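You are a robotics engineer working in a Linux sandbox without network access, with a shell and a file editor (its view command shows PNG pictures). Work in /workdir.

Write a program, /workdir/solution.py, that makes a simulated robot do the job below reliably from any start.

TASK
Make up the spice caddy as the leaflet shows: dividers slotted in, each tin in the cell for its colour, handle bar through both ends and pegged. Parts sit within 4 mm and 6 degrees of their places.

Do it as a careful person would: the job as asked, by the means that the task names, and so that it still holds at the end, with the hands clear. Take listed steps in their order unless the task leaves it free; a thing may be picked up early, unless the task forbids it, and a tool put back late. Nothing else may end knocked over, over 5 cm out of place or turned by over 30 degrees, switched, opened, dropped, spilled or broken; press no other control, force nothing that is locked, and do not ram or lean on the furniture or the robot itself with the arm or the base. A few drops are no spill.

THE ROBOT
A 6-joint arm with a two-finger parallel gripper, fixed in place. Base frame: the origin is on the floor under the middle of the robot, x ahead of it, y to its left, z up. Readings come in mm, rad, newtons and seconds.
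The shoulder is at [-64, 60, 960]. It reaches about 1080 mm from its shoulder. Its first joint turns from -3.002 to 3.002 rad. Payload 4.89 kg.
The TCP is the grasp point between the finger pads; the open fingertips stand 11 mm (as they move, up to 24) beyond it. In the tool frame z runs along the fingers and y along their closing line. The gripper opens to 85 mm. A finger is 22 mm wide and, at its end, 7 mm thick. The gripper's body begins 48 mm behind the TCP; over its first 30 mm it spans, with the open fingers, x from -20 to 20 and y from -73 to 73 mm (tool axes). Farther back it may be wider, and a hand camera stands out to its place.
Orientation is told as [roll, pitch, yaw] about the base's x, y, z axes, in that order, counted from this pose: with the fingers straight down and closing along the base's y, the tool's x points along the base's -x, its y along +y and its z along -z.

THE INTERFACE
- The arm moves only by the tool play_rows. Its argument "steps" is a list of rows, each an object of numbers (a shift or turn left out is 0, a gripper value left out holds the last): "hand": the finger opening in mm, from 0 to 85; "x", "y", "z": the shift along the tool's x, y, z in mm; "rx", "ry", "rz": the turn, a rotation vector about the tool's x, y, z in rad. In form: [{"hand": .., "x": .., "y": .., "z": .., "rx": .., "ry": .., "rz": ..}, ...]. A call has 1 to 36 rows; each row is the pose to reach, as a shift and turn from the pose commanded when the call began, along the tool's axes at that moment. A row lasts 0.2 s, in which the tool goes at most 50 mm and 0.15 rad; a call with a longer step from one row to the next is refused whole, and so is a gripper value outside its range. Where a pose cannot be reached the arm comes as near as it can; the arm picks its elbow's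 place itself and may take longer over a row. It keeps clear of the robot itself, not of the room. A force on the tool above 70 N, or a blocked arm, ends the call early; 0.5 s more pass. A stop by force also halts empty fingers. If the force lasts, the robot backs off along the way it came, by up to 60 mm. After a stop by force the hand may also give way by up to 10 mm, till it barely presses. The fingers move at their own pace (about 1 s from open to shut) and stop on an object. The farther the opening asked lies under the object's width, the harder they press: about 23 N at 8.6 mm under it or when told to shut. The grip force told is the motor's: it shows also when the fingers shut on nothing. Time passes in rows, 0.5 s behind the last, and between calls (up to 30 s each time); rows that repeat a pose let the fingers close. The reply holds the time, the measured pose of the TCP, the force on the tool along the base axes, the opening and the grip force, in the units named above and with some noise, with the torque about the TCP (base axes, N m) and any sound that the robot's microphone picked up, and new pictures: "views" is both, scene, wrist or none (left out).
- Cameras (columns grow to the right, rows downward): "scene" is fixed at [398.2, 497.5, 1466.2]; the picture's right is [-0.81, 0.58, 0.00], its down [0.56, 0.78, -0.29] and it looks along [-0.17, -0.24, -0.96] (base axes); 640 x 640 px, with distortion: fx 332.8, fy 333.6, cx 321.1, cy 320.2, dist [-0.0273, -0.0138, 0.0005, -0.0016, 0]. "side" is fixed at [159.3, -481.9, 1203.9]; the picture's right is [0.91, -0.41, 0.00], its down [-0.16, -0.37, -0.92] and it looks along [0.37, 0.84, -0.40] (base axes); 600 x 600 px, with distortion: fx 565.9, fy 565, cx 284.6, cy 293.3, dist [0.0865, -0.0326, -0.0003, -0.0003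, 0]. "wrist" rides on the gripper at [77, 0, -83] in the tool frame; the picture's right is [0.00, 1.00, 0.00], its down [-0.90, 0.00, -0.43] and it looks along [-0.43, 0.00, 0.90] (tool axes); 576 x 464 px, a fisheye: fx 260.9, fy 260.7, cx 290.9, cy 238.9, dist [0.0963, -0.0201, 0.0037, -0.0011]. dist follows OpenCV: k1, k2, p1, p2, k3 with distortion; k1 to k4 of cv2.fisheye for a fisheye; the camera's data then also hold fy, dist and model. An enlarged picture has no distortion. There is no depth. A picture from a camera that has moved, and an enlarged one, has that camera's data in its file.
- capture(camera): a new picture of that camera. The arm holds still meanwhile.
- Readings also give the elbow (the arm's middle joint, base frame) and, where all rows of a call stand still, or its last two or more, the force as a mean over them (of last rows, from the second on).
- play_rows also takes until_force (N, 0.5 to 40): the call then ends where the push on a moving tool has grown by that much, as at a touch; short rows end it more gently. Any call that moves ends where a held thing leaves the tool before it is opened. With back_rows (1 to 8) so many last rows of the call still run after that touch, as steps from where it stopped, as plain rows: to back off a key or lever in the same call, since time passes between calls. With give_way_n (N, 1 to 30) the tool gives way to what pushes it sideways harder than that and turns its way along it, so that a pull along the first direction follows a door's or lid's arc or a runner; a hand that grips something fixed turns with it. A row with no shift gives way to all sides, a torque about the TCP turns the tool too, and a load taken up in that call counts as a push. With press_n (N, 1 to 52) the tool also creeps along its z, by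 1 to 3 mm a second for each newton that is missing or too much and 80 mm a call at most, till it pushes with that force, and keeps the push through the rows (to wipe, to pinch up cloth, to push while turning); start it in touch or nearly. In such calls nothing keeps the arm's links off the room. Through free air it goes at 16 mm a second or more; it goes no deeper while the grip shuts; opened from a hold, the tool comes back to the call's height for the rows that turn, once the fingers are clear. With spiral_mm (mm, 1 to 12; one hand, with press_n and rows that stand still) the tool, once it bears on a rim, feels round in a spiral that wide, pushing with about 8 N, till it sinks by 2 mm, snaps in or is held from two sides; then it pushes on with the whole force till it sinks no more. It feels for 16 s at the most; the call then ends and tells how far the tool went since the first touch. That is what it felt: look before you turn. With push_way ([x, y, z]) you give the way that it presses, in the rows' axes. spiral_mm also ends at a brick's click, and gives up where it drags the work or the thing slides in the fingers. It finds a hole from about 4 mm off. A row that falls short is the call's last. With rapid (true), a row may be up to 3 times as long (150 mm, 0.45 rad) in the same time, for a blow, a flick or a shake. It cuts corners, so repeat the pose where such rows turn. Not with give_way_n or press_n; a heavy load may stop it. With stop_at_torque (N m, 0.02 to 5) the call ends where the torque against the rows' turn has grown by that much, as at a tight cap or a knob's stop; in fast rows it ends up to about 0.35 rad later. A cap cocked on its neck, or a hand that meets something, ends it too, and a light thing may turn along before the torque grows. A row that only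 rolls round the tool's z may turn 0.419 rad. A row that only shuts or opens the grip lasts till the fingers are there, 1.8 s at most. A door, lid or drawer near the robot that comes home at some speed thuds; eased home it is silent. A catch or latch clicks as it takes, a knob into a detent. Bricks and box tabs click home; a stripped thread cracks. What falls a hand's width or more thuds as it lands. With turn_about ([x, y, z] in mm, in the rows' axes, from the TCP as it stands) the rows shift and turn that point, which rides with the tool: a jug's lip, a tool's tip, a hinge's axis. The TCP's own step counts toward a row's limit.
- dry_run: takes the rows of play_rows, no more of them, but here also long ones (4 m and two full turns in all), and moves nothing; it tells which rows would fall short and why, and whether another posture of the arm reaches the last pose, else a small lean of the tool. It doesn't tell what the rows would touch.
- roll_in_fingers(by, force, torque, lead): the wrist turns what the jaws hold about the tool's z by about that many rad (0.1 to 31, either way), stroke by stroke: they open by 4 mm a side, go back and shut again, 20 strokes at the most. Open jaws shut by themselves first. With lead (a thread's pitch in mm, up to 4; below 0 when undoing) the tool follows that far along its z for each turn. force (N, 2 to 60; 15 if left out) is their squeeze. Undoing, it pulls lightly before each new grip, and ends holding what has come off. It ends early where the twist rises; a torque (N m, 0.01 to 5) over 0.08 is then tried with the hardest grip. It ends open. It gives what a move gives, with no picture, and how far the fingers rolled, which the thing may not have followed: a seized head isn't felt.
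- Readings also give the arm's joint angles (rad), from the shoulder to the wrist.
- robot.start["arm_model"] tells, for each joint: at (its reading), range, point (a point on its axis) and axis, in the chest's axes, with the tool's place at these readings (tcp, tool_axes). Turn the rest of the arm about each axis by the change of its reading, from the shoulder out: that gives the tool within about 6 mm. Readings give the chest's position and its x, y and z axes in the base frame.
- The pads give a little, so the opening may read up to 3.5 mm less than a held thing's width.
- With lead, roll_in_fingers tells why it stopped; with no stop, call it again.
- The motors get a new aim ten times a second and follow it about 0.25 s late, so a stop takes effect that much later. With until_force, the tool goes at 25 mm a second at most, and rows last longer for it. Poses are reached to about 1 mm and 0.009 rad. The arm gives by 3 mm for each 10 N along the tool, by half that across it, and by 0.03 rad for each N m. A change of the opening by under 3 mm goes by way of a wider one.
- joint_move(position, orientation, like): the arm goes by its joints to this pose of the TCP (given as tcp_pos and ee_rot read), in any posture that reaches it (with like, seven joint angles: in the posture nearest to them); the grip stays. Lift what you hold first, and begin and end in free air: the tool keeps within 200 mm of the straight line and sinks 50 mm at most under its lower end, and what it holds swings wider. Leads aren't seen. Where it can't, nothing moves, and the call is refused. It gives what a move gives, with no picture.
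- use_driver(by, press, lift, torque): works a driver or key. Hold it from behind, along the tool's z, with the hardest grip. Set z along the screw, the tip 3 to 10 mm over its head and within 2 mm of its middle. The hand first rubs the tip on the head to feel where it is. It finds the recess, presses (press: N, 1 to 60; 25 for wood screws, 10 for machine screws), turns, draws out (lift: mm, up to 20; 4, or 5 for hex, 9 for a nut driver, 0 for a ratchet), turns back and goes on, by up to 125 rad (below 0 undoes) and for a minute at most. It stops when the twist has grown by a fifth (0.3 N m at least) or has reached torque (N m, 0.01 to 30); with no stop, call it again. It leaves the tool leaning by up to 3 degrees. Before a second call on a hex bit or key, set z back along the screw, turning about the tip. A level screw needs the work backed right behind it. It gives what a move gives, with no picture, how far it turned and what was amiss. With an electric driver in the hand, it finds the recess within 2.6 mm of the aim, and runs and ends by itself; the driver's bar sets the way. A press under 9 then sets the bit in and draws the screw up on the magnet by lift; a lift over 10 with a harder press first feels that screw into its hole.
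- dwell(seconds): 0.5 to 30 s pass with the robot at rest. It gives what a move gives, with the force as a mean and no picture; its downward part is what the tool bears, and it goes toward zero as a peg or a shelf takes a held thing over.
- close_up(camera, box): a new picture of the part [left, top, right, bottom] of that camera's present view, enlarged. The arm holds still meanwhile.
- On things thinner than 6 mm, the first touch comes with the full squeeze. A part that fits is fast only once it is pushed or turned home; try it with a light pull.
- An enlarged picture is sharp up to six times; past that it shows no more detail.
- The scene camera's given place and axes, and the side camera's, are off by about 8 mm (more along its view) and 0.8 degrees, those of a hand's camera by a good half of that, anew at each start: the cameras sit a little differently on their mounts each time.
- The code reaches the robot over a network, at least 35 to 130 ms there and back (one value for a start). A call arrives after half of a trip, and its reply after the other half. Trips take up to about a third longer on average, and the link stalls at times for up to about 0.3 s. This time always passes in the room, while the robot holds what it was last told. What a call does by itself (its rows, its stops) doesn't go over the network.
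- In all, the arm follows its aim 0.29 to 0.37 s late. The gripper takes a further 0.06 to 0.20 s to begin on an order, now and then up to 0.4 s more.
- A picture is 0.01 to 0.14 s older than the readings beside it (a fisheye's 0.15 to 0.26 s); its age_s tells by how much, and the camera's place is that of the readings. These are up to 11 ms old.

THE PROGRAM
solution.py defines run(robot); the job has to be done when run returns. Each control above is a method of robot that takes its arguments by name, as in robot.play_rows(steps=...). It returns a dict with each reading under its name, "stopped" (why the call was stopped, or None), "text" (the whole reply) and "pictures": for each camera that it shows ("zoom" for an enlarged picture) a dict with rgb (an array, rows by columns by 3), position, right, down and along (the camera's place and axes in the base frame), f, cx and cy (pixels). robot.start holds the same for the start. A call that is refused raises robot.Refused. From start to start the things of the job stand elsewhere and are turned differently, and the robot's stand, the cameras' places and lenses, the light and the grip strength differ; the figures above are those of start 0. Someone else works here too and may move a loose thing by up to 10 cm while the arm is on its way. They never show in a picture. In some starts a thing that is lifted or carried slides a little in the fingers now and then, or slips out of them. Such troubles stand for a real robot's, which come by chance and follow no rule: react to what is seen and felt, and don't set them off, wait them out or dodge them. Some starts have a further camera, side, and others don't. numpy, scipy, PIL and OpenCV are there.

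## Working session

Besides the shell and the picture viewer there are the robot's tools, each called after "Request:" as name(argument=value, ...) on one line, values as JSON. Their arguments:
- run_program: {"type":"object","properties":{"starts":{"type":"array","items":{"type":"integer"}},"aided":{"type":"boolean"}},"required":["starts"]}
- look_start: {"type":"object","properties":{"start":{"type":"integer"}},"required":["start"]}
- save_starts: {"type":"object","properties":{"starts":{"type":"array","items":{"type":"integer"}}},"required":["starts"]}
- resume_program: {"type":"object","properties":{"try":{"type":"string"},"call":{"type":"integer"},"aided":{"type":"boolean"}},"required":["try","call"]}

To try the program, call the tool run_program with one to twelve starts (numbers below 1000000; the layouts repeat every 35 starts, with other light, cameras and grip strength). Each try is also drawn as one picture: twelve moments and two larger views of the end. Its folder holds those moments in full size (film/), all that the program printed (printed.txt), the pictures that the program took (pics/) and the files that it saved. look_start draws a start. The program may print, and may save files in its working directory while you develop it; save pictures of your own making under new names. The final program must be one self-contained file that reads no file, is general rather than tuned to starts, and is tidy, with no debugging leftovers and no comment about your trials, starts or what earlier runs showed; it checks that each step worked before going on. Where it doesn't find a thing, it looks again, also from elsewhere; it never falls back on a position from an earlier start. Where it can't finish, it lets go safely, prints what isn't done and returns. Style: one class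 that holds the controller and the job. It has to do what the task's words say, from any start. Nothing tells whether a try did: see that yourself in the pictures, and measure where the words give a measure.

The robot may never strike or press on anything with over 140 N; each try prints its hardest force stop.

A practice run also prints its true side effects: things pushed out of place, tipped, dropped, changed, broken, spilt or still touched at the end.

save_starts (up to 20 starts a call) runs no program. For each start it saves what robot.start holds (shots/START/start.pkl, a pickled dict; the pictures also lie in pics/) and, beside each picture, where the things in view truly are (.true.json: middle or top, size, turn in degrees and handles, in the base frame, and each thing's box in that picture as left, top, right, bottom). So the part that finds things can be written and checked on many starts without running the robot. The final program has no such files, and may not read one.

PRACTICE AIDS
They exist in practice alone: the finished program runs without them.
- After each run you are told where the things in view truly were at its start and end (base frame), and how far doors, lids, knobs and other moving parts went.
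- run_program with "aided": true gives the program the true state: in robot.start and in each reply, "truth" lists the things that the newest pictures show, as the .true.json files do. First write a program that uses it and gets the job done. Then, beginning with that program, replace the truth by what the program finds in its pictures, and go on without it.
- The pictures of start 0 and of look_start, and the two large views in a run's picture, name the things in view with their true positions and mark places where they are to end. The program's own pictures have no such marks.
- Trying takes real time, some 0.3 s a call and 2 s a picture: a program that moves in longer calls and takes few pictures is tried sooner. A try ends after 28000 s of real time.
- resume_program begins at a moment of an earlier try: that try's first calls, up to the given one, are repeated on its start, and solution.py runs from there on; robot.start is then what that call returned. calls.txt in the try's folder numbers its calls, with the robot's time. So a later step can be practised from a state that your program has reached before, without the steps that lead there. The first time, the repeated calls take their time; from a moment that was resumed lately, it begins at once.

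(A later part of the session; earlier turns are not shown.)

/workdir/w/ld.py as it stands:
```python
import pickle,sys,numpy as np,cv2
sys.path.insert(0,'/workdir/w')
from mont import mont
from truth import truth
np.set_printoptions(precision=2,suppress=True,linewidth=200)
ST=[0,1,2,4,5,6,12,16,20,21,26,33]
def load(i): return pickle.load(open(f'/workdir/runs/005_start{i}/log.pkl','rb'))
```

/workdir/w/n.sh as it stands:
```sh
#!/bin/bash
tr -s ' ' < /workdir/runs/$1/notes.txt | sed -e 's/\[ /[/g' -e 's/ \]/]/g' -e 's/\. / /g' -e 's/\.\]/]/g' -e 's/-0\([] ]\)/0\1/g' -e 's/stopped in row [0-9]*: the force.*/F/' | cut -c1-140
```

Request:
run_program(starts=[251,252,253,254,255,256,257,265])

```text
start 251: the program ran to its end; ended at 908 s after 443 calls; force stops 0; side effects: none; picture: runs/051_start251/film.png
truly, at the start (base frame, mm): short divider middle [480.0, 602.0, 768.0], turned 0.0 degrees; short divider middle [480.0, 648.0, 768.0], turned 0.0 degrees; short divider middle [480.0, 158.0, 768.0], turned 0.0 degrees; short divider middle [480.0, 112.0, 768.0], turned 0.0 degrees; long divider middle [490.0, 380.0, 768.0], turned -90.0 degrees; black spice tin middle [368.0, 413.0, 780.0], turned 56.0 degrees; green spice tin middle [771.0, 60.0, 780.0], turned -70.0 degrees; pink spice tin middle [815.0, 641.0, 761.0], turned -88.0 degrees; white spice tin middle [692.0, 59.0, 790.0], turned -159.0 degrees; blue spice tin middle [685.0, 178.0, 790.0], turned 20.0 degrees; red spice tin middle [378.0, 233.0, 780.0], turned -55.0 degrees; yellow spice tin middle [605.0, 794.0, 780.0], turned -53.0 degrees; purple spice tin middle [554.0, -26.0, 780.0], turned -50.0 degrees; orange spice tin middle [416.0, 806.0, 762.0], turned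 5.0 degrees; teal spice tin middle [618.0, 644.0, 790.0], turned 39.0 degrees; handle bar middle [438.0, 380.0, 768.0], turned -90.0 degrees
truly, at the end (base frame, mm): short divider middle [610.0, 409.0, 786.0], turned 0.0 degrees; short divider middle [610.0, 467.0, 786.0], turned 0.0 degrees; short divider middle [610.0, 351.0, 786.0], turned 0.0 degrees; short divider middle [610.0, 292.0, 786.0], turned 0.0 degrees; long divider middle [610.0, 379.0, 786.0], turned -90.0 degrees; black spice tin middle [640.0, 496.0, 808.0], turned 110.0 degrees; green spice tin middle [641.0, 438.0, 808.0], turned -15.0 degrees; pink spice tin middle [642.0, 381.0, 808.0], turned 43.0 degrees; white spice tin middle [641.0, 322.0, 808.0], turned -105.0 degrees; blue spice tin middle [641.0, 264.0, 808.0], turned 164.0 degrees; red spice tin middle [580.0, 496.0, 808.0], turned -13.0 degrees; yellow spice tin middle [580.0, 438.0, 808.0], turned -53.0 degrees; purple spice tin middle [581.0, 381.0, 808.0], turned 17.0 degrees; orange spice tin middle [580.0, 321.0, 808.0], turned -100.0 degrees; teal spice tin middle [579.0, 264.0, 808.0], turned -63.0 degrees; handle bar middle [610.0, 382.0, 889.0], turned 90.0 degrees
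The caddy is made up.
calls 443 real 1264 cpu 173

start 252: the program ran to its end; ended at 812 s after 397 calls; force stops 0; side effects: none; picture: runs/051_start252/film.png
truly, at the start (base frame, mm): short divider middle [430.0, 652.0, 768.0], turned 0.0 degrees; short divider middle [430.0, 698.0, 768.0], turned 0.0 degrees; short divider middle [430.0, 208.0, 768.0], turned 0.0 degrees; short divider middle [430.0, 162.0, 768.0], turned 0.0 degrees; long divider middle [440.0, 430.0, 768.0], turned -90.0 degrees; black spice tin middle [405.0, 824.0, 780.0], turned -18.0 degrees; green spice tin middle [578.0, 165.0, 790.0], turned 126.0 degrees; pink spice tin middle [320.0, 554.0, 780.0], turned 100.0 degrees; white spice tin middle [315.0, 166.0, 780.0], turned 118.0 degrees; blue spice tin middle [665.0, 227.0, 790.0], turned 19.0 degrees; red spice tin middle [683.0, 129.0, 790.0], turned 157.0 degrees; yellow spice tin middle [486.0, 831.0, 780.0], turned 21.0 degrees; purple spice tin middle [446.0, 26.0, 780.0], turned 122.0 degrees; orange spice tin middle [332.0, 483.0, 780.0], turned -6.0 degrees; teal spice tin middle [625.0, 718.0, 790.0], turned 99.0 degrees; handle bar middle [388.0, 430.0, 768.0], turned -90.0 degrees
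truly, at the end (base frame, mm): short divider middle [560.0, 343.0, 786.0], turned 0.0 degrees; short divider middle [560.0, 518.0, 786.0], turned 0.0 degrees; short divider middle [560.0, 401.0, 786.0], turned 0.0 degrees; short divider middle [560.0, 459.0, 786.0], turned 0.0 degrees; long divider middle [561.0, 430.0, 786.0], turned -90.0 degrees; black spice tin middle [590.0, 547.0, 808.0], turned 0.0 degrees; green spice tin middle [591.0, 488.0, 808.0], turned 168.0 degrees; pink spice tin middle [590.0, 429.0, 808.0], turned 94.0 degrees; white spice tin middle [591.0, 372.0, 808.0], turned 166.0 degrees; blue spice tin middle [590.0, 314.0, 808.0], turned 91.0 degrees; red spice tin middle [531.0, 547.0, 808.0], turned -143.0 degrees; yellow spice tin middle [531.0, 489.0, 808.0], turned 11.0 degrees; purple spice tin middle [530.0, 430.0, 808.0], turned 110.0 degrees; orange spice tin middle [530.0, 372.0, 808.0], turned -5.0 degrees; teal spice tin middle [530.0, 315.0, 808.0], turned -4.0 degrees; handle bar middle [560.0, 431.0, 889.0], turned 90.0 degrees
The caddy is made up.
calls 397 real 1209 cpu 159

start 253: the program ran to its end; ended at 2475 s after 667 calls; force stops 0; side effects: none; picture: runs/051_start253/film.png
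truly, at the start (base frame, mm): short divider middle [630.0, 52.0, 768.0], turned 0.0 degrees; short divider middle [630.0, 98.0, 768.0], turned 0.0 degrees; short divider middle [630.0, -392.0, 768.0], turned 0.0 degrees; short divider middle [630.0, -438.0, 768.0], turned 0.0 degrees; long divider middle [640.0, -170.0, 768.0], turned -90.0 degrees; black spice tin middle [927.0, 81.0, 780.0], turned -103.0 degrees; green spice tin middle [777.0, -513.0, 790.0], turned -66.0 degrees; pink spice tin middle [840.0, 48.0, 790.0], turned -85.0 degrees; white spice tin middle [516.0, -490.0, 780.0], turned -14.0 degrees; blue spice tin middle [944.0, -445.0, 780.0], turned 8.0 degrees; red spice tin middle [830.0, -420.0, 790.0], turned -98.0 degrees; yellow spice tin middle [514.0, 96.0, 780.0], turned 174.0 degrees; purple spice tin middle [615.0, -559.0, 780.0], turned 157.0 degrees; orange spice tin middle [750.0, 225.0, 780.0], turned -95.0 degrees; teal spice tin middle [697.0, 156.0, 790.0], turned 67.0 degrees; handle bar middle [588.0, -170.0, 768.0], turned -90.0 degrees
truly, at the end (base frame, mm): short divider middle [760.0, -141.0, 786.0], turned 0.0 degrees; short divider middle [759.0, -83.0, 786.0], turned 0.0 degrees; short divider middle [760.0, -257.0, 786.0], turned 0.0 degrees; short divider middle [759.0, -198.0, 786.0], turned 0.0 degrees; long divider middle [620.0, -136.0, 760.0], turned -90.0 degrees; black spice tin middle [927.0, 81.0, 780.0], turned -103.0 degrees; green spice tin middle [777.0, -513.0, 790.0], turned -66.0 degrees; pink spice tin middle [840.0, 48.0, 790.0], turned -85.0 degrees; white spice tin middle [516.0, -490.0, 780.0], turned -14.0 degrees; blue spice tin middle [944.0, -445.0, 780.0], turned 8.0 degrees; red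 spice tin middle [830.0, -420.0, 790.0], turned -98.0 degrees; yellow spice tin middle [514.0, 96.0, 780.0], turned 174.0 degrees; purple spice tin middle [615.0, -559.0, 780.0], turned 157.0 degrees; orange spice tin middle [750.0, 225.0, 780.0], turned -95.0 degrees; teal spice tin middle [697.0, 156.0, 790.0], turned 67.0 degrees; handle bar middle [588.0, -170.0, 768.0], turned -90.0 degrees
long divider: it slipped out of the fingers
long divider: it had to be drawn clear
long divider: it had to be drawn clear
long divider: it had to be drawn clear
long divider: it had to be drawn clear
long divider: it had to be drawn clear
long divider: it had to be drawn clear
long divider: it had to be drawn clear
long divider: it had to be drawn clear
long divider: it had to be drawn clear
long divider: it had to be drawn clear
long divider: it had to be drawn clear
long divider: it had to be drawn clear
long divider: it had to be drawn clear
long divider: it had to be drawn clear
long divider: it had to be drawn clear
long divider: it had to be drawn clear
long divider: it had to be drawn clear
long divider: it had to be drawn clear
long divider: it had to be drawn clear
long divider: it had to be drawn clear
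long divider: it had to be drawn clear
long divider: it had to be drawn clear
long divider: it had to be drawn clear
long divider: it had to be drawn clear
long divider: it had to be drawn clear
long divider: it had to be drawn clear
long divider: it had to be drawn clear
long divider: it had to be drawn clear
long divider: it had to be drawn clear
long divider: it had to be drawn clear
long divider: it had to be drawn clear
long divider: it had to be drawn clear
long divider: it had to be drawn clear
long divider: it had to be drawn clear
long divider: it had to be drawn clear
long divider: it had to be drawn clear
long divider: it had to be drawn clear
long divider: it had to be drawn clear
long divider: it had to be drawn clear
long divider: it had to be drawn clear
long divider: it had to be drawn clear
Stopped: the step with the long divider could not be finished
Not in place: long divider, black tin, green tin, pink tin, white tin, blue tin, red tin, yellow tin, purple tin, orange tin, teal tin, handle bar, right peg, left peg
calls 667 real 5061 cpu 2753

start 254: the program ran to its end; ended at 868 s after 435 calls; force stops 0; side effects: none; picture: runs/051_start254/film.png
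truly, at the start (base frame, mm): short divider middle [580.0, 552.0, 768.0], turned 0.0 degrees; short divider middle [580.0, 598.0, 768.0], turned 0.0 degrees; short divider middle [580.0, 108.0, 768.0], turned 0.0 degrees; short divider middle [580.0, 62.0, 768.0], turned 0.0 degrees; long divider middle [590.0, 330.0, 768.0], turned -90.0 degrees; black spice tin middle [868.0, 660.0, 780.0], turned -17.0 degrees; green spice tin middle [879.0, -5.0, 780.0], turned -32.0 degrees; pink spice tin middle [468.0, 753.0, 762.0], turned 32.0 degrees; white spice tin middle [717.0, 42.0, 790.0], turned 46.0 degrees; blue spice tin middle [760.0, 121.0, 790.0], turned 38.0 degrees; red spice tin middle [478.0, -27.0, 780.0], turned -24.0 degrees; yellow spice tin middle [745.0, 548.0, 790.0], turned -168.0 degrees; purple spice tin middle [792.0, -8.0, 790.0], turned -89.0 degrees; orange spice tin middle [468.0, 626.0, 780.0], turned 24.0 degrees; teal spice tin middle [731.0, 732.0, 780.0], turned -122.0 degrees; handle bar middle [538.0, 330.0, 768.0], turned -90.0 degrees
truly, at the end (base frame, mm): short divider middle [710.0, 359.0, 786.0], turned 0.0 degrees; short divider middle [709.0, 418.0, 786.0], turned 0.0 degrees; short divider middle [710.0, 302.0, 786.0], turned 0.0 degrees; short divider middle [710.0, 243.0, 786.0], turned 0.0 degrees; long divider middle [709.0, 330.0, 786.0], turned -90.0 degrees; black spice tin middle [740.0, 447.0, 808.0], turned 18.0 degrees; green spice tin middle [739.0, 388.0, 808.0], turned 28.0 degrees; pink spice tin middle [739.0, 331.0, 808.0], turned -2.0 degrees; white spice tin middle [739.0, 271.0, 808.0], turned 100.0 degrees; blue spice tin middle [741.0, 215.0, 808.0], turned 45.0 degrees; red spice tin middle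 [679.0, 446.0, 808.0], turned 59.0 degrees; yellow spice tin middle [680.0, 389.0, 808.0], turned 42.0 degrees; purple spice tin middle [680.0, 331.0, 808.0], turned -30.0 degrees; orange spice tin middle [681.0, 272.0, 808.0], turned -72.0 degrees; teal spice tin middle [679.0, 215.0, 808.0], turned 134.0 degrees; handle bar middle [710.0, 331.0, 889.0], turned 90.0 degrees
The caddy is made up.
calls 435 real 1243 cpu 161

start 255: the program ran to its end; ended at 928 s after 451 calls; force stops 0; side effects: none; picture: runs/051_start255/film.png
truly, at the start (base frame, mm): short divider middle [430.0, 552.0, 768.0], turned 0.0 degrees; short divider middle [430.0, 598.0, 768.0], turned 0.0 degrees; short divider middle [430.0, 108.0, 768.0], turned 0.0 degrees; short divider middle [430.0, 62.0, 768.0], turned 0.0 degrees; long divider middle [440.0, 330.0, 768.0], turned -90.0 degrees; black spice tin middle [331.0, 703.0, 780.0], turned -175.0 degrees; green spice tin middle [503.0, -77.0, 780.0], turned -103.0 degrees; pink spice tin middle [567.0, 736.0, 780.0], turned -128.0 degrees; white spice tin middle [655.0, -90.0, 761.0], turned 0.0 degrees; blue spice tin middle [431.0, -26.0, 790.0], turned 95.0 degrees; red spice tin middle [638.0, 89.0, 790.0], turned -103.0 degrees; yellow spice tin middle [324.0, 517.0, 780.0], turned 96.0 degrees; purple spice tin middle [345.0, -60.0, 780.0], turned 130.0 degrees; orange spice tin middle [623.0, 624.0, 790.0], turned -95.0 degrees; teal spice tin middle [766.0, 683.0, 762.0], turned 85.0 degrees; handle bar middle [388.0, 330.0, 768.0], turned -90.0 degrees
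truly, at the end (base frame, mm): short divider middle [560.0, 359.0, 786.0], turned 0.0 degrees; short divider middle [560.0, 417.0, 786.0], turned 0.0 degrees; short divider middle [560.0, 300.0, 786.0], turned 0.0 degrees; short divider middle [560.0, 243.0, 786.0], turned 0.0 degrees; long divider middle [561.0, 329.0, 786.0], turned -90.0 degrees; black spice tin middle [591.0, 446.0, 808.0], turned -146.0 degrees; green spice tin middle [591.0, 387.0, 808.0], turned -25.0 degrees; pink spice tin middle [592.0, 330.0, 808.0], turned -121.0 degrees; white spice tin middle [590.0, 270.0, 808.0], turned 45.0 degrees; blue spice tin middle [591.0, 215.0, 808.0], turned -163.0 degrees; red spice tin middle [531.0, 447.0, 808.0], turned -38.0 degrees; yellow spice tin middle [532.0, 388.0, 808.0], turned 96.0 degrees; purple spice tin middle [531.0, 330.0, 808.0], turned -140.0 degrees; orange spice tin middle [531.0, 272.0, 808.0], turned -179.0 degrees; teal spice tin middle [530.0, 214.0, 808.0], turned -158.0 degrees; handle bar middle [560.0, 330.0, 889.0], turned 90.0 degrees
The caddy is made up.
calls 451 real 1349 cpu 175

start 256: the program ran to its end; ended at 888 s after 450 calls; force stops 0; side effects: none; picture: runs/051_start256/film.png
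truly, at the start (base frame, mm): short divider middle [553.0, -267.0, 768.0], turned -45.0 degrees; short divider middle [585.0, -235.0, 768.0], turned -45.0 degrees; short divider middle [239.0, -581.0, 768.0], turned -45.0 degrees; short divider middle [206.0, -614.0, 768.0], turned -45.0 degrees; long divider middle [403.0, -431.0, 768.0], turned -135.0 degrees; black spice tin middle [852.0, -423.0, 761.0], turned 44.0 degrees; green spice tin middle [568.0, -600.0, 790.0], turned 133.0 degrees; pink spice tin middle [756.0, -206.0, 780.0], turned -3.0 degrees; white spice tin middle [205.0, -472.0, 780.0], turned -51.0 degrees; blue spice tin middle [175.0, -697.0, 790.0], turned -25.0 degrees; red spice tin middle [284.0, -709.0, 790.0], turned 43.0 degrees; yellow spice tin middle [748.0, -344.0, 790.0], turned 110.0 degrees; purple spice tin middle [278.0, -813.0, 790.0], turned -158.0 degrees; orange spice tin middle [651.0, -102.0, 780.0], turned -130.0 degrees; teal spice tin middle [703.0, -163.0, 780.0], turned -44.0 degrees; handle bar middle [366.0, -395.0, 768.0], turned -135.0 degrees
truly, at the end (base frame, mm): short divider middle [549.0, -454.0, 786.0], turned -45.0 degrees; short divider middle [426.0, -578.0, 786.0], turned 135.0 degrees; short divider middle [508.0, -496.0, 786.0], turned -45.0 degrees; short divider middle [467.0, -537.0, 786.0], turned -45.0 degrees; long divider middle [488.0, -515.0, 786.0], turned -135.0 degrees; black spice tin middle [591.0, -455.0, 808.0], turned -70.0 degrees; green spice tin middle [551.0, -497.0, 808.0], turned 99.0 degrees; pink spice tin middle [510.0, -538.0, 808.0], turned -69.0 degrees; white spice tin middle [469.0, -578.0, 808.0], turned -57.0 degrees; blue spice tin middle [427.0, -618.0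, 808.0], turned -67.0 degrees; red spice tin middle [548.0, -414.0, 808.0], turned 139.0 degrees; yellow spice tin middle [508.0, -454.0, 808.0], turned 56.0 degrees; purple spice tin middle [465.0, -496.0, 808.0], turned -164.0 degrees; orange spice tin middle [426.0, -537.0, 808.0], turned -105.0 degrees; teal spice tin middle [385.0, -576.0, 808.0], turned -121.0 degrees; handle bar middle [488.0, -516.0, 889.0], turned 45.0 degrees
The caddy is made up.
calls 450 real 1305 cpu 171

start 257: the program ran to its end; ended at 974 s after 476 calls; force stops 0; side effects: none; picture: runs/051_start257/film.png
truly, at the start (base frame, mm): short divider middle [630.0, 52.0, 768.0], turned 0.0 degrees; short divider middle [630.0, 98.0, 768.0], turned 0.0 degrees; short divider middle [630.0, -392.0, 768.0], turned 0.0 degrees; short divider middle [630.0, -438.0, 768.0], turned 0.0 degrees; long divider middle [640.0, -170.0, 768.0], turned -90.0 degrees; black spice tin middle [702.0, 248.0, 762.0], turned -9.0 degrees; green spice tin middle [874.0, -205.0, 790.0], turned -92.0 degrees; pink spice tin middle [855.0, 92.0, 790.0], turned 10.0 degrees; white spice tin middle [521.0, -443.0, 780.0], turned -90.0 degrees; blue spice tin middle [940.0, -488.0, 780.0], turned -153.0 degrees; red spice tin middle [815.0, -381.0, 790.0], turned 137.0 degrees; yellow spice tin middle [788.0, 260.0, 762.0], turned -178.0 degrees; purple spice tin middle [763.0, -562.0, 780.0], turned -167.0 degrees; orange spice tin middle [510.0, 144.0, 780.0], turned -165.0 degrees; teal spice tin middle [845.0, 246.0, 762.0], turned -178.0 degrees; handle bar middle [588.0, -170.0, 768.0], turned -90.0 degrees
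truly, at the end (base frame, mm): short divider middle [759.0, -141.0, 786.0], turned 0.0 degrees; short divider middle [760.0, -257.0, 786.0], turned -180.0 degrees; short divider middle [759.0, -82.0, 786.0], turned 0.0 degrees; short divider middle [759.0, -199.0, 786.0], turned 0.0 degrees; long divider middle [759.0, -169.0, 786.0], turned -90.0 degrees; black spice tin middle [792.0, -53.0, 808.0], turned -7.0 degrees; green spice tin middle [790.0, -112.0, 808.0], turned -116.0 degrees; pink spice tin middle [791.0, -170.0, 808.0], turned -33.0 degrees; white spice tin middle [790.0, -228.0, 808.0], turned -84.0 degrees; blue spice tin middle [791.0, -286.0, 808.0], turned 159.0 degrees; red spice tin middle [730.0, -53.0, 808.0], turned -79.0 degrees; yellow spice tin middle [731.0, -111.0, 808.0], turned -166.0 degrees; purple spice tin middle [730.0, -169.0, 808.0], turned -172.0 degrees; orange spice tin middle [731.0, -227.0, 808.0], turned 146.0 degrees; teal spice tin middle [730.0, -285.0, 808.0], turned -4.0 degrees; handle bar middle [760.0, -169.0, 889.0], turned 90.0 degrees
purple tin: it slipped out of the fingers
The caddy is made up.
calls 476 real 1342 cpu 188

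start 265: the program ran to its end; ended at 919 s after 442 calls; force stops 0; side effects: none; picture: runs/051_start265/film.png
truly, at the start (base frame, mm): short divider middle [624.0, -197.0, 768.0], turned -45.0 degrees; short divider middle [656.0, -164.0, 768.0], turned -45.0 degrees; short divider middle [310.0, -511.0, 768.0], turned -45.0 degrees; short divider middle [277.0, -543.0, 768.0], turned -45.0 degrees; long divider middle [474.0, -361.0, 768.0], turned -135.0 degrees; black spice tin middle [877.0, -300.0, 790.0], turned 166.0 degrees; green spice tin middle [507.0, -754.0, 780.0], turned -167.0 degrees; pink spice tin middle [815.0, -257.0, 790.0], turned -3.0 degrees; white spice tin middle [197.0, -544.0, 790.0], turned 32.0 degrees; blue spice tin middle [140.0, -578.0, 780.0], turned 141.0 degrees; red spice tin middle [260.0, -730.0, 780.0], turned -131.0 degrees; yellow spice tin middle [684.0, -78.0, 790.0], turned 123.0 degrees; purple spice tin middle [453.0, -665.0, 790.0], turned 59.0 degrees; orange spice tin middle [816.0, -115.0, 761.0], turned -48.0 degrees; teal spice tin middle [866.0, -189.0, 780.0], turned -64.0 degrees; handle bar middle [407.0, -278.0, 754.0], turned 56.0 degrees
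truly, at the end (base frame, mm): short divider middle [579.0, -425.0, 786.0], turned -45.0 degrees; short divider middle [620.0, -384.0, 786.0], turned -45.0 degrees; short divider middle [538.0, -466.0, 786.0], turned -45.0 degrees; short divider middle [497.0, -507.0, 786.0], turned 135.0 degrees; long divider middle [559.0, -445.0, 786.0], turned -135.0 degrees; black spice tin middle [662.0, -384.0, 808.0], turned 69.0 degrees; green spice tin middle [622.0, -425.0, 808.0], turned -137.0 degrees; pink spice tin middle [580.0, -467.0, 808.0], turned -69.0 degrees; white spice tin middle [539.0, -509.0, 808.0], turned 32.0 degrees; blue spice tin middle [498.0, -549.0, 808.0], turned -98.0 degrees; red spice tin middle [620.0, -343.0, 808.0], turned -29.0 degrees; yellow spice tin middle [579.0, -383.0, 808.0], turned 148.0 degrees; purple spice tin middle [539.0, -425.0, 808.0], turned 35.0 degrees; orange spice tin middle [497.0, -466.0, 808.0], turned 178.0 degrees; teal spice tin middle [455.0, -507.0, 808.0], turned -148.0 degrees; handle bar middle [559.0, -444.0, 889.0], turned 45.0 degrees
left peg: no way to take it was found
left peg: no way to take it was found
Stopped: the step with the peg could not be finished
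Not in place: left peg
calls 442 real 1230 cpu 152
```

```bash
cd /workdir; w/n.sh 051_start253 | grep -n -v -E "in hand|loose|caddy" | sed -n '40,110p'; echo ======; w/n.sh 051_start265 | grep -E "peg" | tail -30
```

```text
58:[97] seated? short divider 3 [0.1 -0.2 0.1] [-0.3 0]
59:[97] plan short divider 4 14.9 hold [-39.8 0 22 0 -420 0] 21 to 0 [-0.5 86.7 35.9]
60:[99] measure short divider 4 [0.7 -0.5 -0.1] [-4.8 0.4 6] 0.94 1
61:[101] grasp short divider 4 [-0.3 0.3 -1 1.3 -1.1 -2.2] 4.9 [-0.2 -0.9 0.6]
65:[106] guide [0.2 -0.3 -0.2 -1.6 -1.7 1.5] [0.4 -0.5 -0.2] True
69:[109] guide [1.1 0.3 1.6 -1.9 -5.8 1] [2.6 1.1 8.9] True
70:[112] measure short divider 4 [-0.4 0.4 0] [-5.8 -3.1 2.6] 0.94 1
71:[112] seated? short divider 4 [-0.4 0.4 0] [-0.2 0.3]
73:[124] seated? short divider 1 [0.4 0 0.3] [-0.7 0]
74:[124] measure short divider 1 [-0.7 0.1 -0.6] [-2.4 11.1 -1.3] 0.88 6
75:[124] seated? short divider 2 [-0.2 0.3 0.1] [-0.3 0]
76:[124] measure short divider 2 [-1 0.4 0.1] [19.3 1 -0.2] 0.83 6
77:[124] seated? short divider 3 [0.1 -0.2 0.1] [-0.3 0]
78:[124] measure short divider 3 [-0.5 -0.6 0.2] [-37.7 4.1 0.9] 0.84 6
79:[124] seated? short divider 4 [-0.4 0.4 0] [-0.2 0.3]
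80:[124] measure short divider 4 [-0.8 -0.6 0.3] [-4.3 0.2 0.1] 0.91 6
81:[124] seated? short divider 1 [-0.3 0.1 -0.3] [0 0.1]
82:[124] seated? short divider 2 [-1.2 0.6 0.2] [-0.3 -1.1]
83:[124] seated? short divider 3 [-0.4 -0.8 0.3] [-0.1 2.1]
84:[124] seated? short divider 4 [-1.2 -0.2 0.3] [-0.2 0.6]
85:[124] plan long divider 0.1 hold [0 0 23.3 0 0 0] 21 to 0 [0 -0.1 36.4]
86:[126] measure long divider [0.5 -0.4 -0.2] [1.4 -3.1 0.3] 0.98 1
87:[128] grasp long divider [0.4 0 -0.2 4.2 -1.7 4.7] 4.8 [-0.2 0.1 -0.3]
88:[131] lose long divider it slipped out of the fingers
89:[131] TROUBLE long divider it slipped out of the fingers
90:[131] search long divider [-119.5 -0.3 59.4]
92:[137] measure handle bar [0.2 -0.3 0.2] [3.8 -32.6 -0.3] 0.81 3
93:[137] measure right peg [0 -0.2 -0.2] [-7.2 0.6 0] 0.85 2
94:[137] found long divider [-139.2 0.2 11.9] [-0.9 0 -0.5] 0.87 0.05 1
95:[137] drag long divider [11.5 -27.7 0] [0 0 -1]
96:[139] measure long divider [-0.2 -0.2 -0.5] [0.8 1.6 1.1] 0.88 1
97:[141] dragged [11.4 -27.2 4.1] [-1 2.2 3.5]
98:[144] lose long divider it had to be drawn clear
99:[144] TROUBLE long divider it had to be drawn clear
100:[144] search long divider [-139.4 0 11.5]
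102:[150] measure handle bar [-0.5 0.1 0.3] [-0.1 34.3 -4.3] 0.89 3
103:[150] measure right peg [-0.3 -0.1 -0.4] [8.1 1.3 0.1] 0.84 3
104:[150] found long divider [-140.1 34 10.8] [-0.9 0 -0.5] 0.88 0.1 2
105:[150] drag long divider [11.5 27.7 0] [0 0 -1]
106:[152] measure long divider [0.3 -0.2 -0.1] [-0.3 0.5 0.1] 0.89 1
107:[156] lose long divider it had to be drawn clear
108:[156] TROUBLE long divider it had to be drawn clear
109:[156] search long divider [-139.8 33.8 10.7]
111:[162] measure handle bar [0 0.2 -1] [1.2 -1.9 -0.5] 0.91 3
112:[162] measure right peg [-0.2 -0.7 -1.3] [-4.5 -4.6 0] 0.84 2
113:[162] found long divider [-140.1 34 10.1] [-0.9 0 -0.5] 0.9 0.09 2
114:[162] drag long divider [11.5 -27.7 0] [0 0 -1]
115:[164] measure long divider [0.3 -0.3 0.5] [-2.7 0.8 0.1] 0.91 1
116:[168] lose long divider it had to be drawn clear
117:[168] TROUBLE long divider it had to be drawn clear
118:[168] search long divider [-139.8 33.7 10.5]
120:[174] measure handle bar [-0.2 -0.3 -0.1] [0.2 1.2 0] 0.9 3
121:[174] measure right peg [-0.4 -0.8 -0.4] [9.6 -1.5 -0.1] 0.84 2
122:[174] found long divider [-140.2 33.9 10.3] [-0.9 0 -0.5] 0.9 0.07 2
123:[174] drag long divider [11.5 -27.7 0] [0 0 -1]
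124:[176] measure long divider [0.2 -0.1 0.6] [-3 0.6 -0.2] 0.91 1
125:[180] lose long divider it had to be drawn clear
126:[180] TROUBLE long divider it had to be drawn clear
127:[180] search long divider [-140 33.8 10.9]
129:[186] measure handle bar [0.1 0 0.7] [0.9 1.8 -0.2] 0.91 3
130:[186] measure right peg [0.4 1 1.2] [-15.1 4.1 0.1] 0.87 2
131:[186] found long divider [-140.2 33.8 10.6] [-0.9 0 -0.5] 0.9 0.06 2
132:[186] drag long divider [11.5 -27.7 0] [0 0 -1]
133:[188] measure long divider [0.3 0.2 0.1] [-1.9 0.9 0] 0.91 1
134:[192] lose long divider it had to be drawn clear
135:[192] TROUBLE long divider it had to be drawn clear
136:[192] search long divider [-139.9 33.9 10.7]
138:[198] measure handle bar [1.3 0.1 -0.1] [-2.8 -181.3 0.5] 0.82 3
139:[198] measure right peg [0.2 0.3 0.3] [0.7 0.5 0] 0.87 2
140:[198] found long divider [-140.1 33.8 10.5] [-0.9 0 -0.5] 0.86 0.06 2
141:[198] drag long divider [11.5 27.7 0] [0 0 -1]
======
[382] measure right peg [0 0 0] [-3.1 0 0] 0.85 1
[382] seated? right peg [0 0 0] [0 0.2]
[382] plan left peg 7.5 hold [-4 0 19.3 0 0 0] 30 to 0 [-0.7 169.1 155.7]
[384] measure left peg [-0.9 -0.8 0.1] [-0.2 0.1 -0.4] 0.79 1
[386] grasp left peg [0 -0.1 -0.4 0.3 2.7 1] 14.0 [0.1 -0.4 0.3]
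[389] in hand left peg 0.51 slid [0.1 2] 0.48 14.0
[392] in hand left peg 0.61 slid [-0.1 1.9] 0.37 14.0
[397] measure left peg [-0.1 -0.6 -0.1] [-1.7 0.7 0] 0.81 1
[397] seated? left peg [-0.1 -0.6 -0.1] [0 0.1]
[409] seated? right peg [0 0 0] [0 0]
[409] measure right peg [0.7 -1.1 -3.8] [-10 -3.5 -0.1] 0.68 2
[409] seated? left peg [0 0 0] [0 0]
[409] measure left peg [-0.7 -0.5 -0.6] [80.3 6.2 0.3] 0.69 3
[409] seated? right peg [0.7 -1.1 -3.8] [-0.2 0.6]
[409] seated? left peg [-0.7 -0.5 -0.6] [0.4 -4.6]
[417] seated? left peg [-1.2 -3.6 -0.6] [0.4 -4.6]
[417] TROUBLE left peg no way to take it was found
[429] seated? right peg [0 0 0] [0 0]
[429] measure right peg [-0.1 -0.9 -1.2] [-1.3 15.9 0] 0.67 3
[429] seated? left peg [-1 -4.5 -0.4] [0.3 -4.6]
[429] seated? right peg [-0.1 -0.9 -1.2] [0.9 0.1]
[429] seated? left peg [-1 -4.5 -0.4] [0.3 -4.6]
[429] seated? left peg [-1 -4.5 -0.4] [0.3 -4.6]
[429] TROUBLE left peg no way to take it was found
[441] seated? right peg [0 0 0] [0 0]
[441] measure right peg [0.5 -0.9 -1.9] [-6.8 25.9 0.1] 0.71 3
[441] seated? left peg [-1.3 -4.4 -0.6] [0.4 -4.6]
[441] seated? right peg [0.5 -0.9 -1.9] [1.5 0.4]
[441] seated? left peg [-1.3 -4.4 -0.6] [0.4 -4.6]
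<run_path>.Impasse: the step with the peg could not be finished
```

View /workdir/runs/051_start253/film.png

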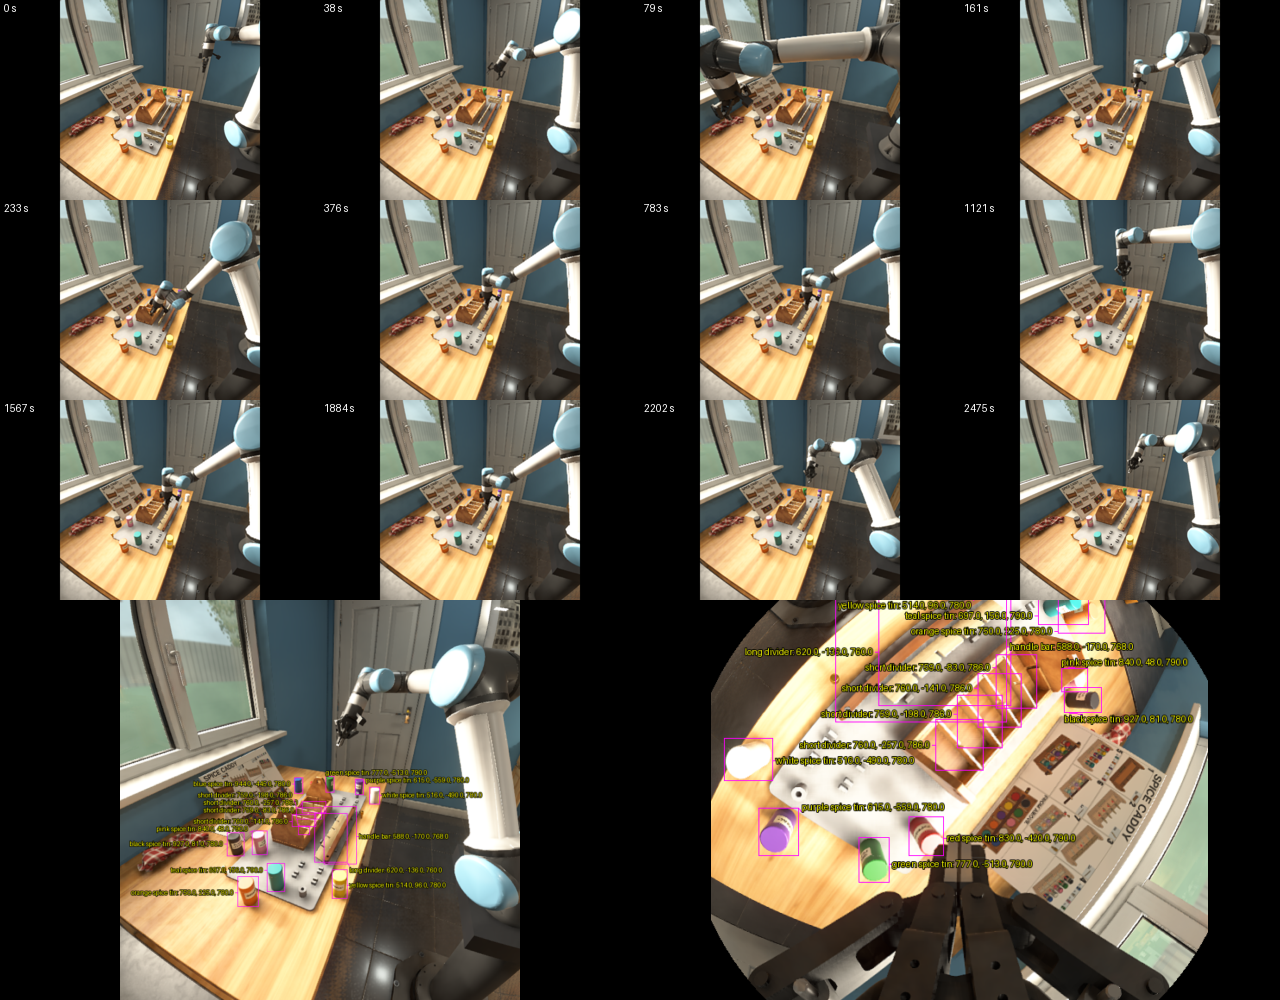

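View /workdir/runs/051_start265/film.png

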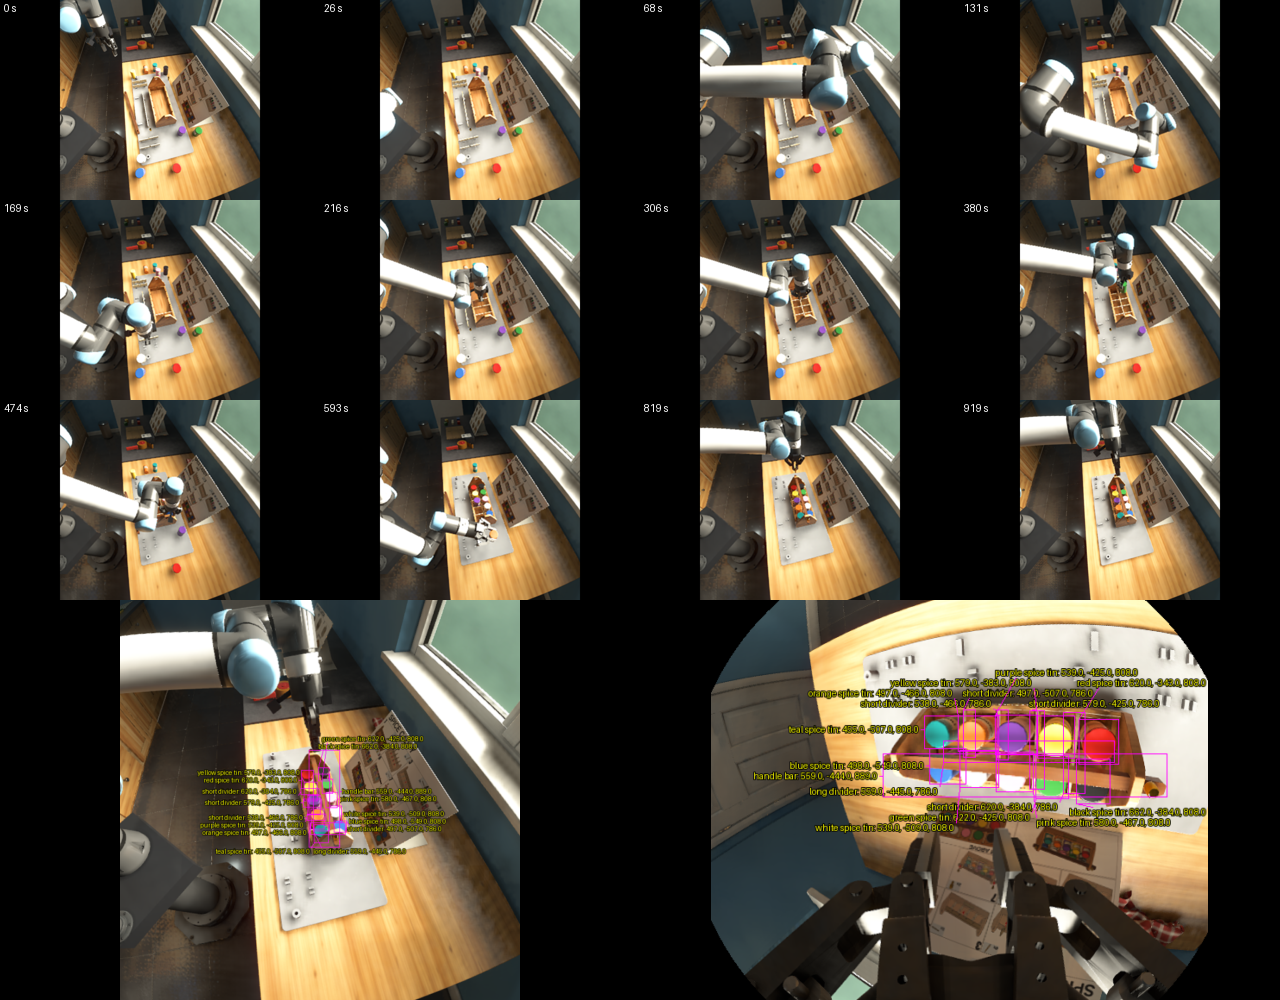

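```bash
cd /workdir; w/n.sh 051_start265 | grep -E "^\[(39[0-9]|4[0-9][0-9])\]" | grep -E "caddy|bar|peg" | head -50; ls runs/051_start265/pics | tail -32 | grep png | tr '\n' ' '; echo; ls runs/051_start253/pics | grep png | sed -n '50,75p' | tr '\n' ' '; cat w/mt.py; cat w/lib.py
```

```text
[390] caddy [-0.1 0.1 0.2 0 0 0.5] 0.7
[390] measure handle bar [-0.3 -0.2 0] [0 0 0.9] 0.76 1
[392] in hand left peg 0.61 slid [-0.1 1.9] 0.37 14.0
[393] caddy [-0.7 -0.9 -0.3 0 0 1.2] 0.84
[393] measure handle bar [0.7 1.1 0] [0 0 0.2] 0.79 1
[397] measure left peg [-0.1 -0.6 -0.1] [-1.7 0.7 0] 0.81 1
[397] seated? left peg [-0.1 -0.6 -0.1] [0 0.1]
[409] caddy [0 0.2 0.1 0 0 0.5] 0.91
[409] seated? handle bar [-0.6 0.2 -1.2] [-0.1 0.6]
[409] measure handle bar [-0.2 -2.5 0.4] [-2.2 -1.1 -0.4] 0.96 6
[409] seated? right peg [0 0 0] [0 0]
[409] measure right peg [0.7 -1.1 -3.8] [-10 -3.5 -0.1] 0.68 2
[409] seated? left peg [0 0 0] [0 0]
[409] measure left peg [-0.7 -0.5 -0.6] [80.3 6.2 0.3] 0.69 3
[409] seated? handle bar [-3.1 0.3 -0.8] [0.1 0.7]
[409] seated? right peg [0.7 -1.1 -3.8] [-0.2 0.6]
[409] seated? left peg [-0.7 -0.5 -0.6] [0.4 -4.6]
[409] seated? handle bar [-3.1 0.3 -0.8] [0.1 0.7]
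[411] measure handle bar [0.6 -0.7 0.1] [0.3 0 -0.4] 0.88 1
[413] grasp handle bar [-0.2 0.7 -0.5 -1.5 1.4 -1.9] 16.3 [-1.3 0.4 -0.1]
[417] measure handle bar [0.5 -0.7 0] [-1.5 0.3 -2.5] 0.88 1
[417] seated? handle bar [0 0 -0.2] [0 0.1]
[417] seated? left peg [-1.2 -3.6 -0.6] [0.4 -4.6]
[417] TROUBLE left peg no way to take it was found
[429] caddy [-0.1 0 -0.1 0 0 0.8] 0.88
[429] seated? handle bar [0 0 -0.2] [0 0.1]
[429] measure handle bar [0 1.1 -0.8] [1.4 -2.8 -0.3] 0.95 6
[429] seated? right peg [0 0 0] [0 0]
[429] measure right peg [-0.1 -0.9 -1.2] [-1.3 15.9 0] 0.67 3
[429] seated? left peg [-1 -4.5 -0.4] [0.3 -4.6]
[429] seated? handle bar [1.1 0 -1] [0 0.2]
[429] seated? right peg [-0.1 -0.9 -1.2] [0.9 0.1]
[429] seated? left peg [-1 -4.5 -0.4] [0.3 -4.6]
[429] seated? left peg [-1 -4.5 -0.4] [0.3 -4.6]
[429] TROUBLE left peg no way to take it was found
[441] caddy [0 0 0.2 0 0 0.1] 0.89
[441] seated? handle bar [1.1 0 -1] [0 0.2]
[441] measure handle bar [0 -0.1 -0.2] [-0.4 -0.6 -0.1] 0.95 6
[441] seated? right peg [0 0 0] [0 0]
[441] measure right peg [0.5 -0.9 -1.9] [-6.8 25.9 0.1] 0.71 3
[441] seated? left peg [-1.3 -4.4 -0.6] [0.4 -4.6]
[441] seated? handle bar [1 0 -1.2] [0 0.3]
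[441] seated? right peg [0.5 -0.9 -1.9] [1.5 0.4]
[441] seated? left peg [-1.3 -4.4 -0.6] [0.4 -4.6]
453_zoom.png 455_zoom.png 457_zoom.png 464_zoom.png 466_zoom.png 468_zoom.png 470_zoom.png 472_zoom.png 474_zoom.png 476_zoom.png 478_zoom.png 480_zoom.png 482_zoom.png 485_zoom.png 487_zoom.png 489_zoom.png 
130_zoom.png 131_wrist.png 136_zoom.png 138_zoom.png 140_zoom.png 143_zoom.png 145_zoom.png 147_zoom.png 149_zoom.png 152_zoom.png 159_zoom.png 162_zoom.png 164_zoom.png 167_zoom.png 174_zoom.png 176_zoom.png 179_zoom.png 182_zoom.png 188_zoom.png 190_zoom.png 192_zoom.png 195_zoom.png 201_zoom.png 203_zoom.png 205_zoom.png 208_zoom.png import sys,glob,cv2,numpy as np
d=sys.argv[1]; cols=int(sys.argv[2]); sz=int(sys.argv[3]); T=[]
for n in sys.argv[4:]:
    f=glob.glob(f'/workdir/runs/{d}/pics/{int(n):03d}_*.png')
    im=cv2.resize(cv2.imread(f[0]),(sz,sz),interpolation=cv2.INTER_AREA) if f else np.zeros((sz,sz,3),np.uint8)
    cv2.putText(im,n,(3,16),0,.55,(0,255,0),2); T.append(im)
T+=[T[0]*0]*(-len(T)%cols)
cv2.imwrite('/workdir/w/m.png',np.vstack([np.hstack(T[i:i+cols]) for i in range(0,len(T),cols)]))
import os; os.environ['OPENBLAS_NUM_THREADS']='1'
import glob,time
from ld import *
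import os
_s=''.join(open(f).read() for f in sorted(glob.glob('/workdir/src/[a-z]_*.py'))); _f='/tmp/all%d.py'%os.getpid(); open(_f,'w').write(_s); exec(compile(_s,_f,'exec'))
def twork(i):
    T,O,R,a=truth(i); return pose(O+R@[120,0,0],R)
def draw(v,P,k=2,im=None,col=(0,255,0)):
    if im is None: im=cv2.resize(v.rgb[...,::-1].copy(),None,fx=k,fy=k,interpolation=cv2.INTER_CUBIC)
    for u in (project(v,P)+.5)*k-.5:
        if abs(u).max()<5000: cv2.circle(im,(int(round(u[0]*4)),int(round(u[1]*4))),4,col,-1,cv2.LINE_AA,2)
    return im
def wv(c,w=85):
    v=make_view(c); mask_hand(v,w,np.eye(4),6); return v
def six(t): return np.r_[t[:3,3],rotvec(t[:3,:3])*1000]
def survey(i,names=('survey','high')):
    C=pickle.load(open('/workdir/w/calib.pkl','rb')); w,m=C[i]; V=[]
    for l in load(i)['log']:
        if l['name'] in names:
            v=make_view(l['pic']); mask_hand(v,85,m,3); v.pose=inverse(w)@v.told@m; V.append(v)
    T=[dict(t,p=apply(inverse(w),t['centre'])) for t in truth(i)[0]]
    return V,T
def runlog(d):
    d='/workdir/runs/'+d; D=pickle.load(open(d+'/log.pkl','rb'))
    F=sorted(glob.glob(d+'/pics/*.png'),key=lambda f:int(f.split('/')[-1].split('_')[0])); F=iter(F[len(F)-sum(len(o['pictures']) for _,_,o in D['log']):])
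    for n,kw,o in D['log']:
        for k,c in o['pictures'].items(): c['file']=next(F,None)
    return D
def withrgb(c): return dict(c,rgb=cv2.imread(c['file'])[...,::-1])
SV=['006_start2']+['007_start%d'%i for i in (1,21,33,26,4,16,20)]
def zsurvey(d,n=25):
    D=runlog(d); w,m=pickle.load(open(f'/workdir/runs/{d}/calib.pkl','rb')); V=[]
    for _,kw,o in D['log']:
        for c in o['pictures'].values():
            if len(V)<n: v=make_view(withrgb(c)); mask_hand(v,85,m,3); v.pose=inverse(w)@v.told@m; V.append(v)
    T=[dict(t,p=apply(inverse(w),t['centre'])) for t in truth(int(d.split('start')[1]))[0]]
    return V[1:],T
np.set_printoptions(precision=1,suppress=True,linewidth=200)
def note(*a): print(*a)
def state(d,n=None):
    import copy
    D=runlog(d); S=D['states']; n=max(k for k in S if n is None or k<=n); d=copy.deepcopy(S[n])
    j=CaddyMaker.__new__(CaddyMaker); vars(j).update(d); j.held=None; vars(j).setdefault('misses',[]); j.D=D; j.n=n
    j.parts=[Record(**{**vars(k),**p}) for k,p in zip(kit(),d['parts'])]; j.lens=Record(rgb=np.zeros(d['lensshape']),**d['lens'])
    return j
def viewat(j,n):
    """view of call n (1-based count as in notes)"""
    o=j.D['log'][n-1][2]; v=make_view(withrgb(list(o['pictures'].values())[0])); v.pose=inverse(j.work)@v.told@j.mount; v.cast=j.cast
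    w=[x[2]['gripper_width'] for x in j.D['log'][:n] if 'gripper_width' in x[2]][-1]; mask_hand(v,min(max(w,0),85),j.mount,2.5); return v
def P(j,name): return next(p for p in j.parts if name in p.name)
def pics(j,n,k):
    out=[]
    for m in range(n,0,-1):
        if j.D['log'][m-1][2]['pictures']: out.append(viewat(j,m))
        if len(out)==k: return out[::-1]
def crop(v,pts,centre,r=30,k=6):
    im=draw(v,pts,k); u=(project(v,centre)*k).astype(int); im=cv2.copyMakeBorder(im,*[r*k]*4,0)
    if (u<0).any() or (u>=np.array(v.rgb.shape[1::-1])*k).any(): return np.zeros((2*r*k,2*r*k,3),np.uint8)
    return im[u[1]:u[1]+2*r*k,u[0]:u[0]+2*r*k]
```

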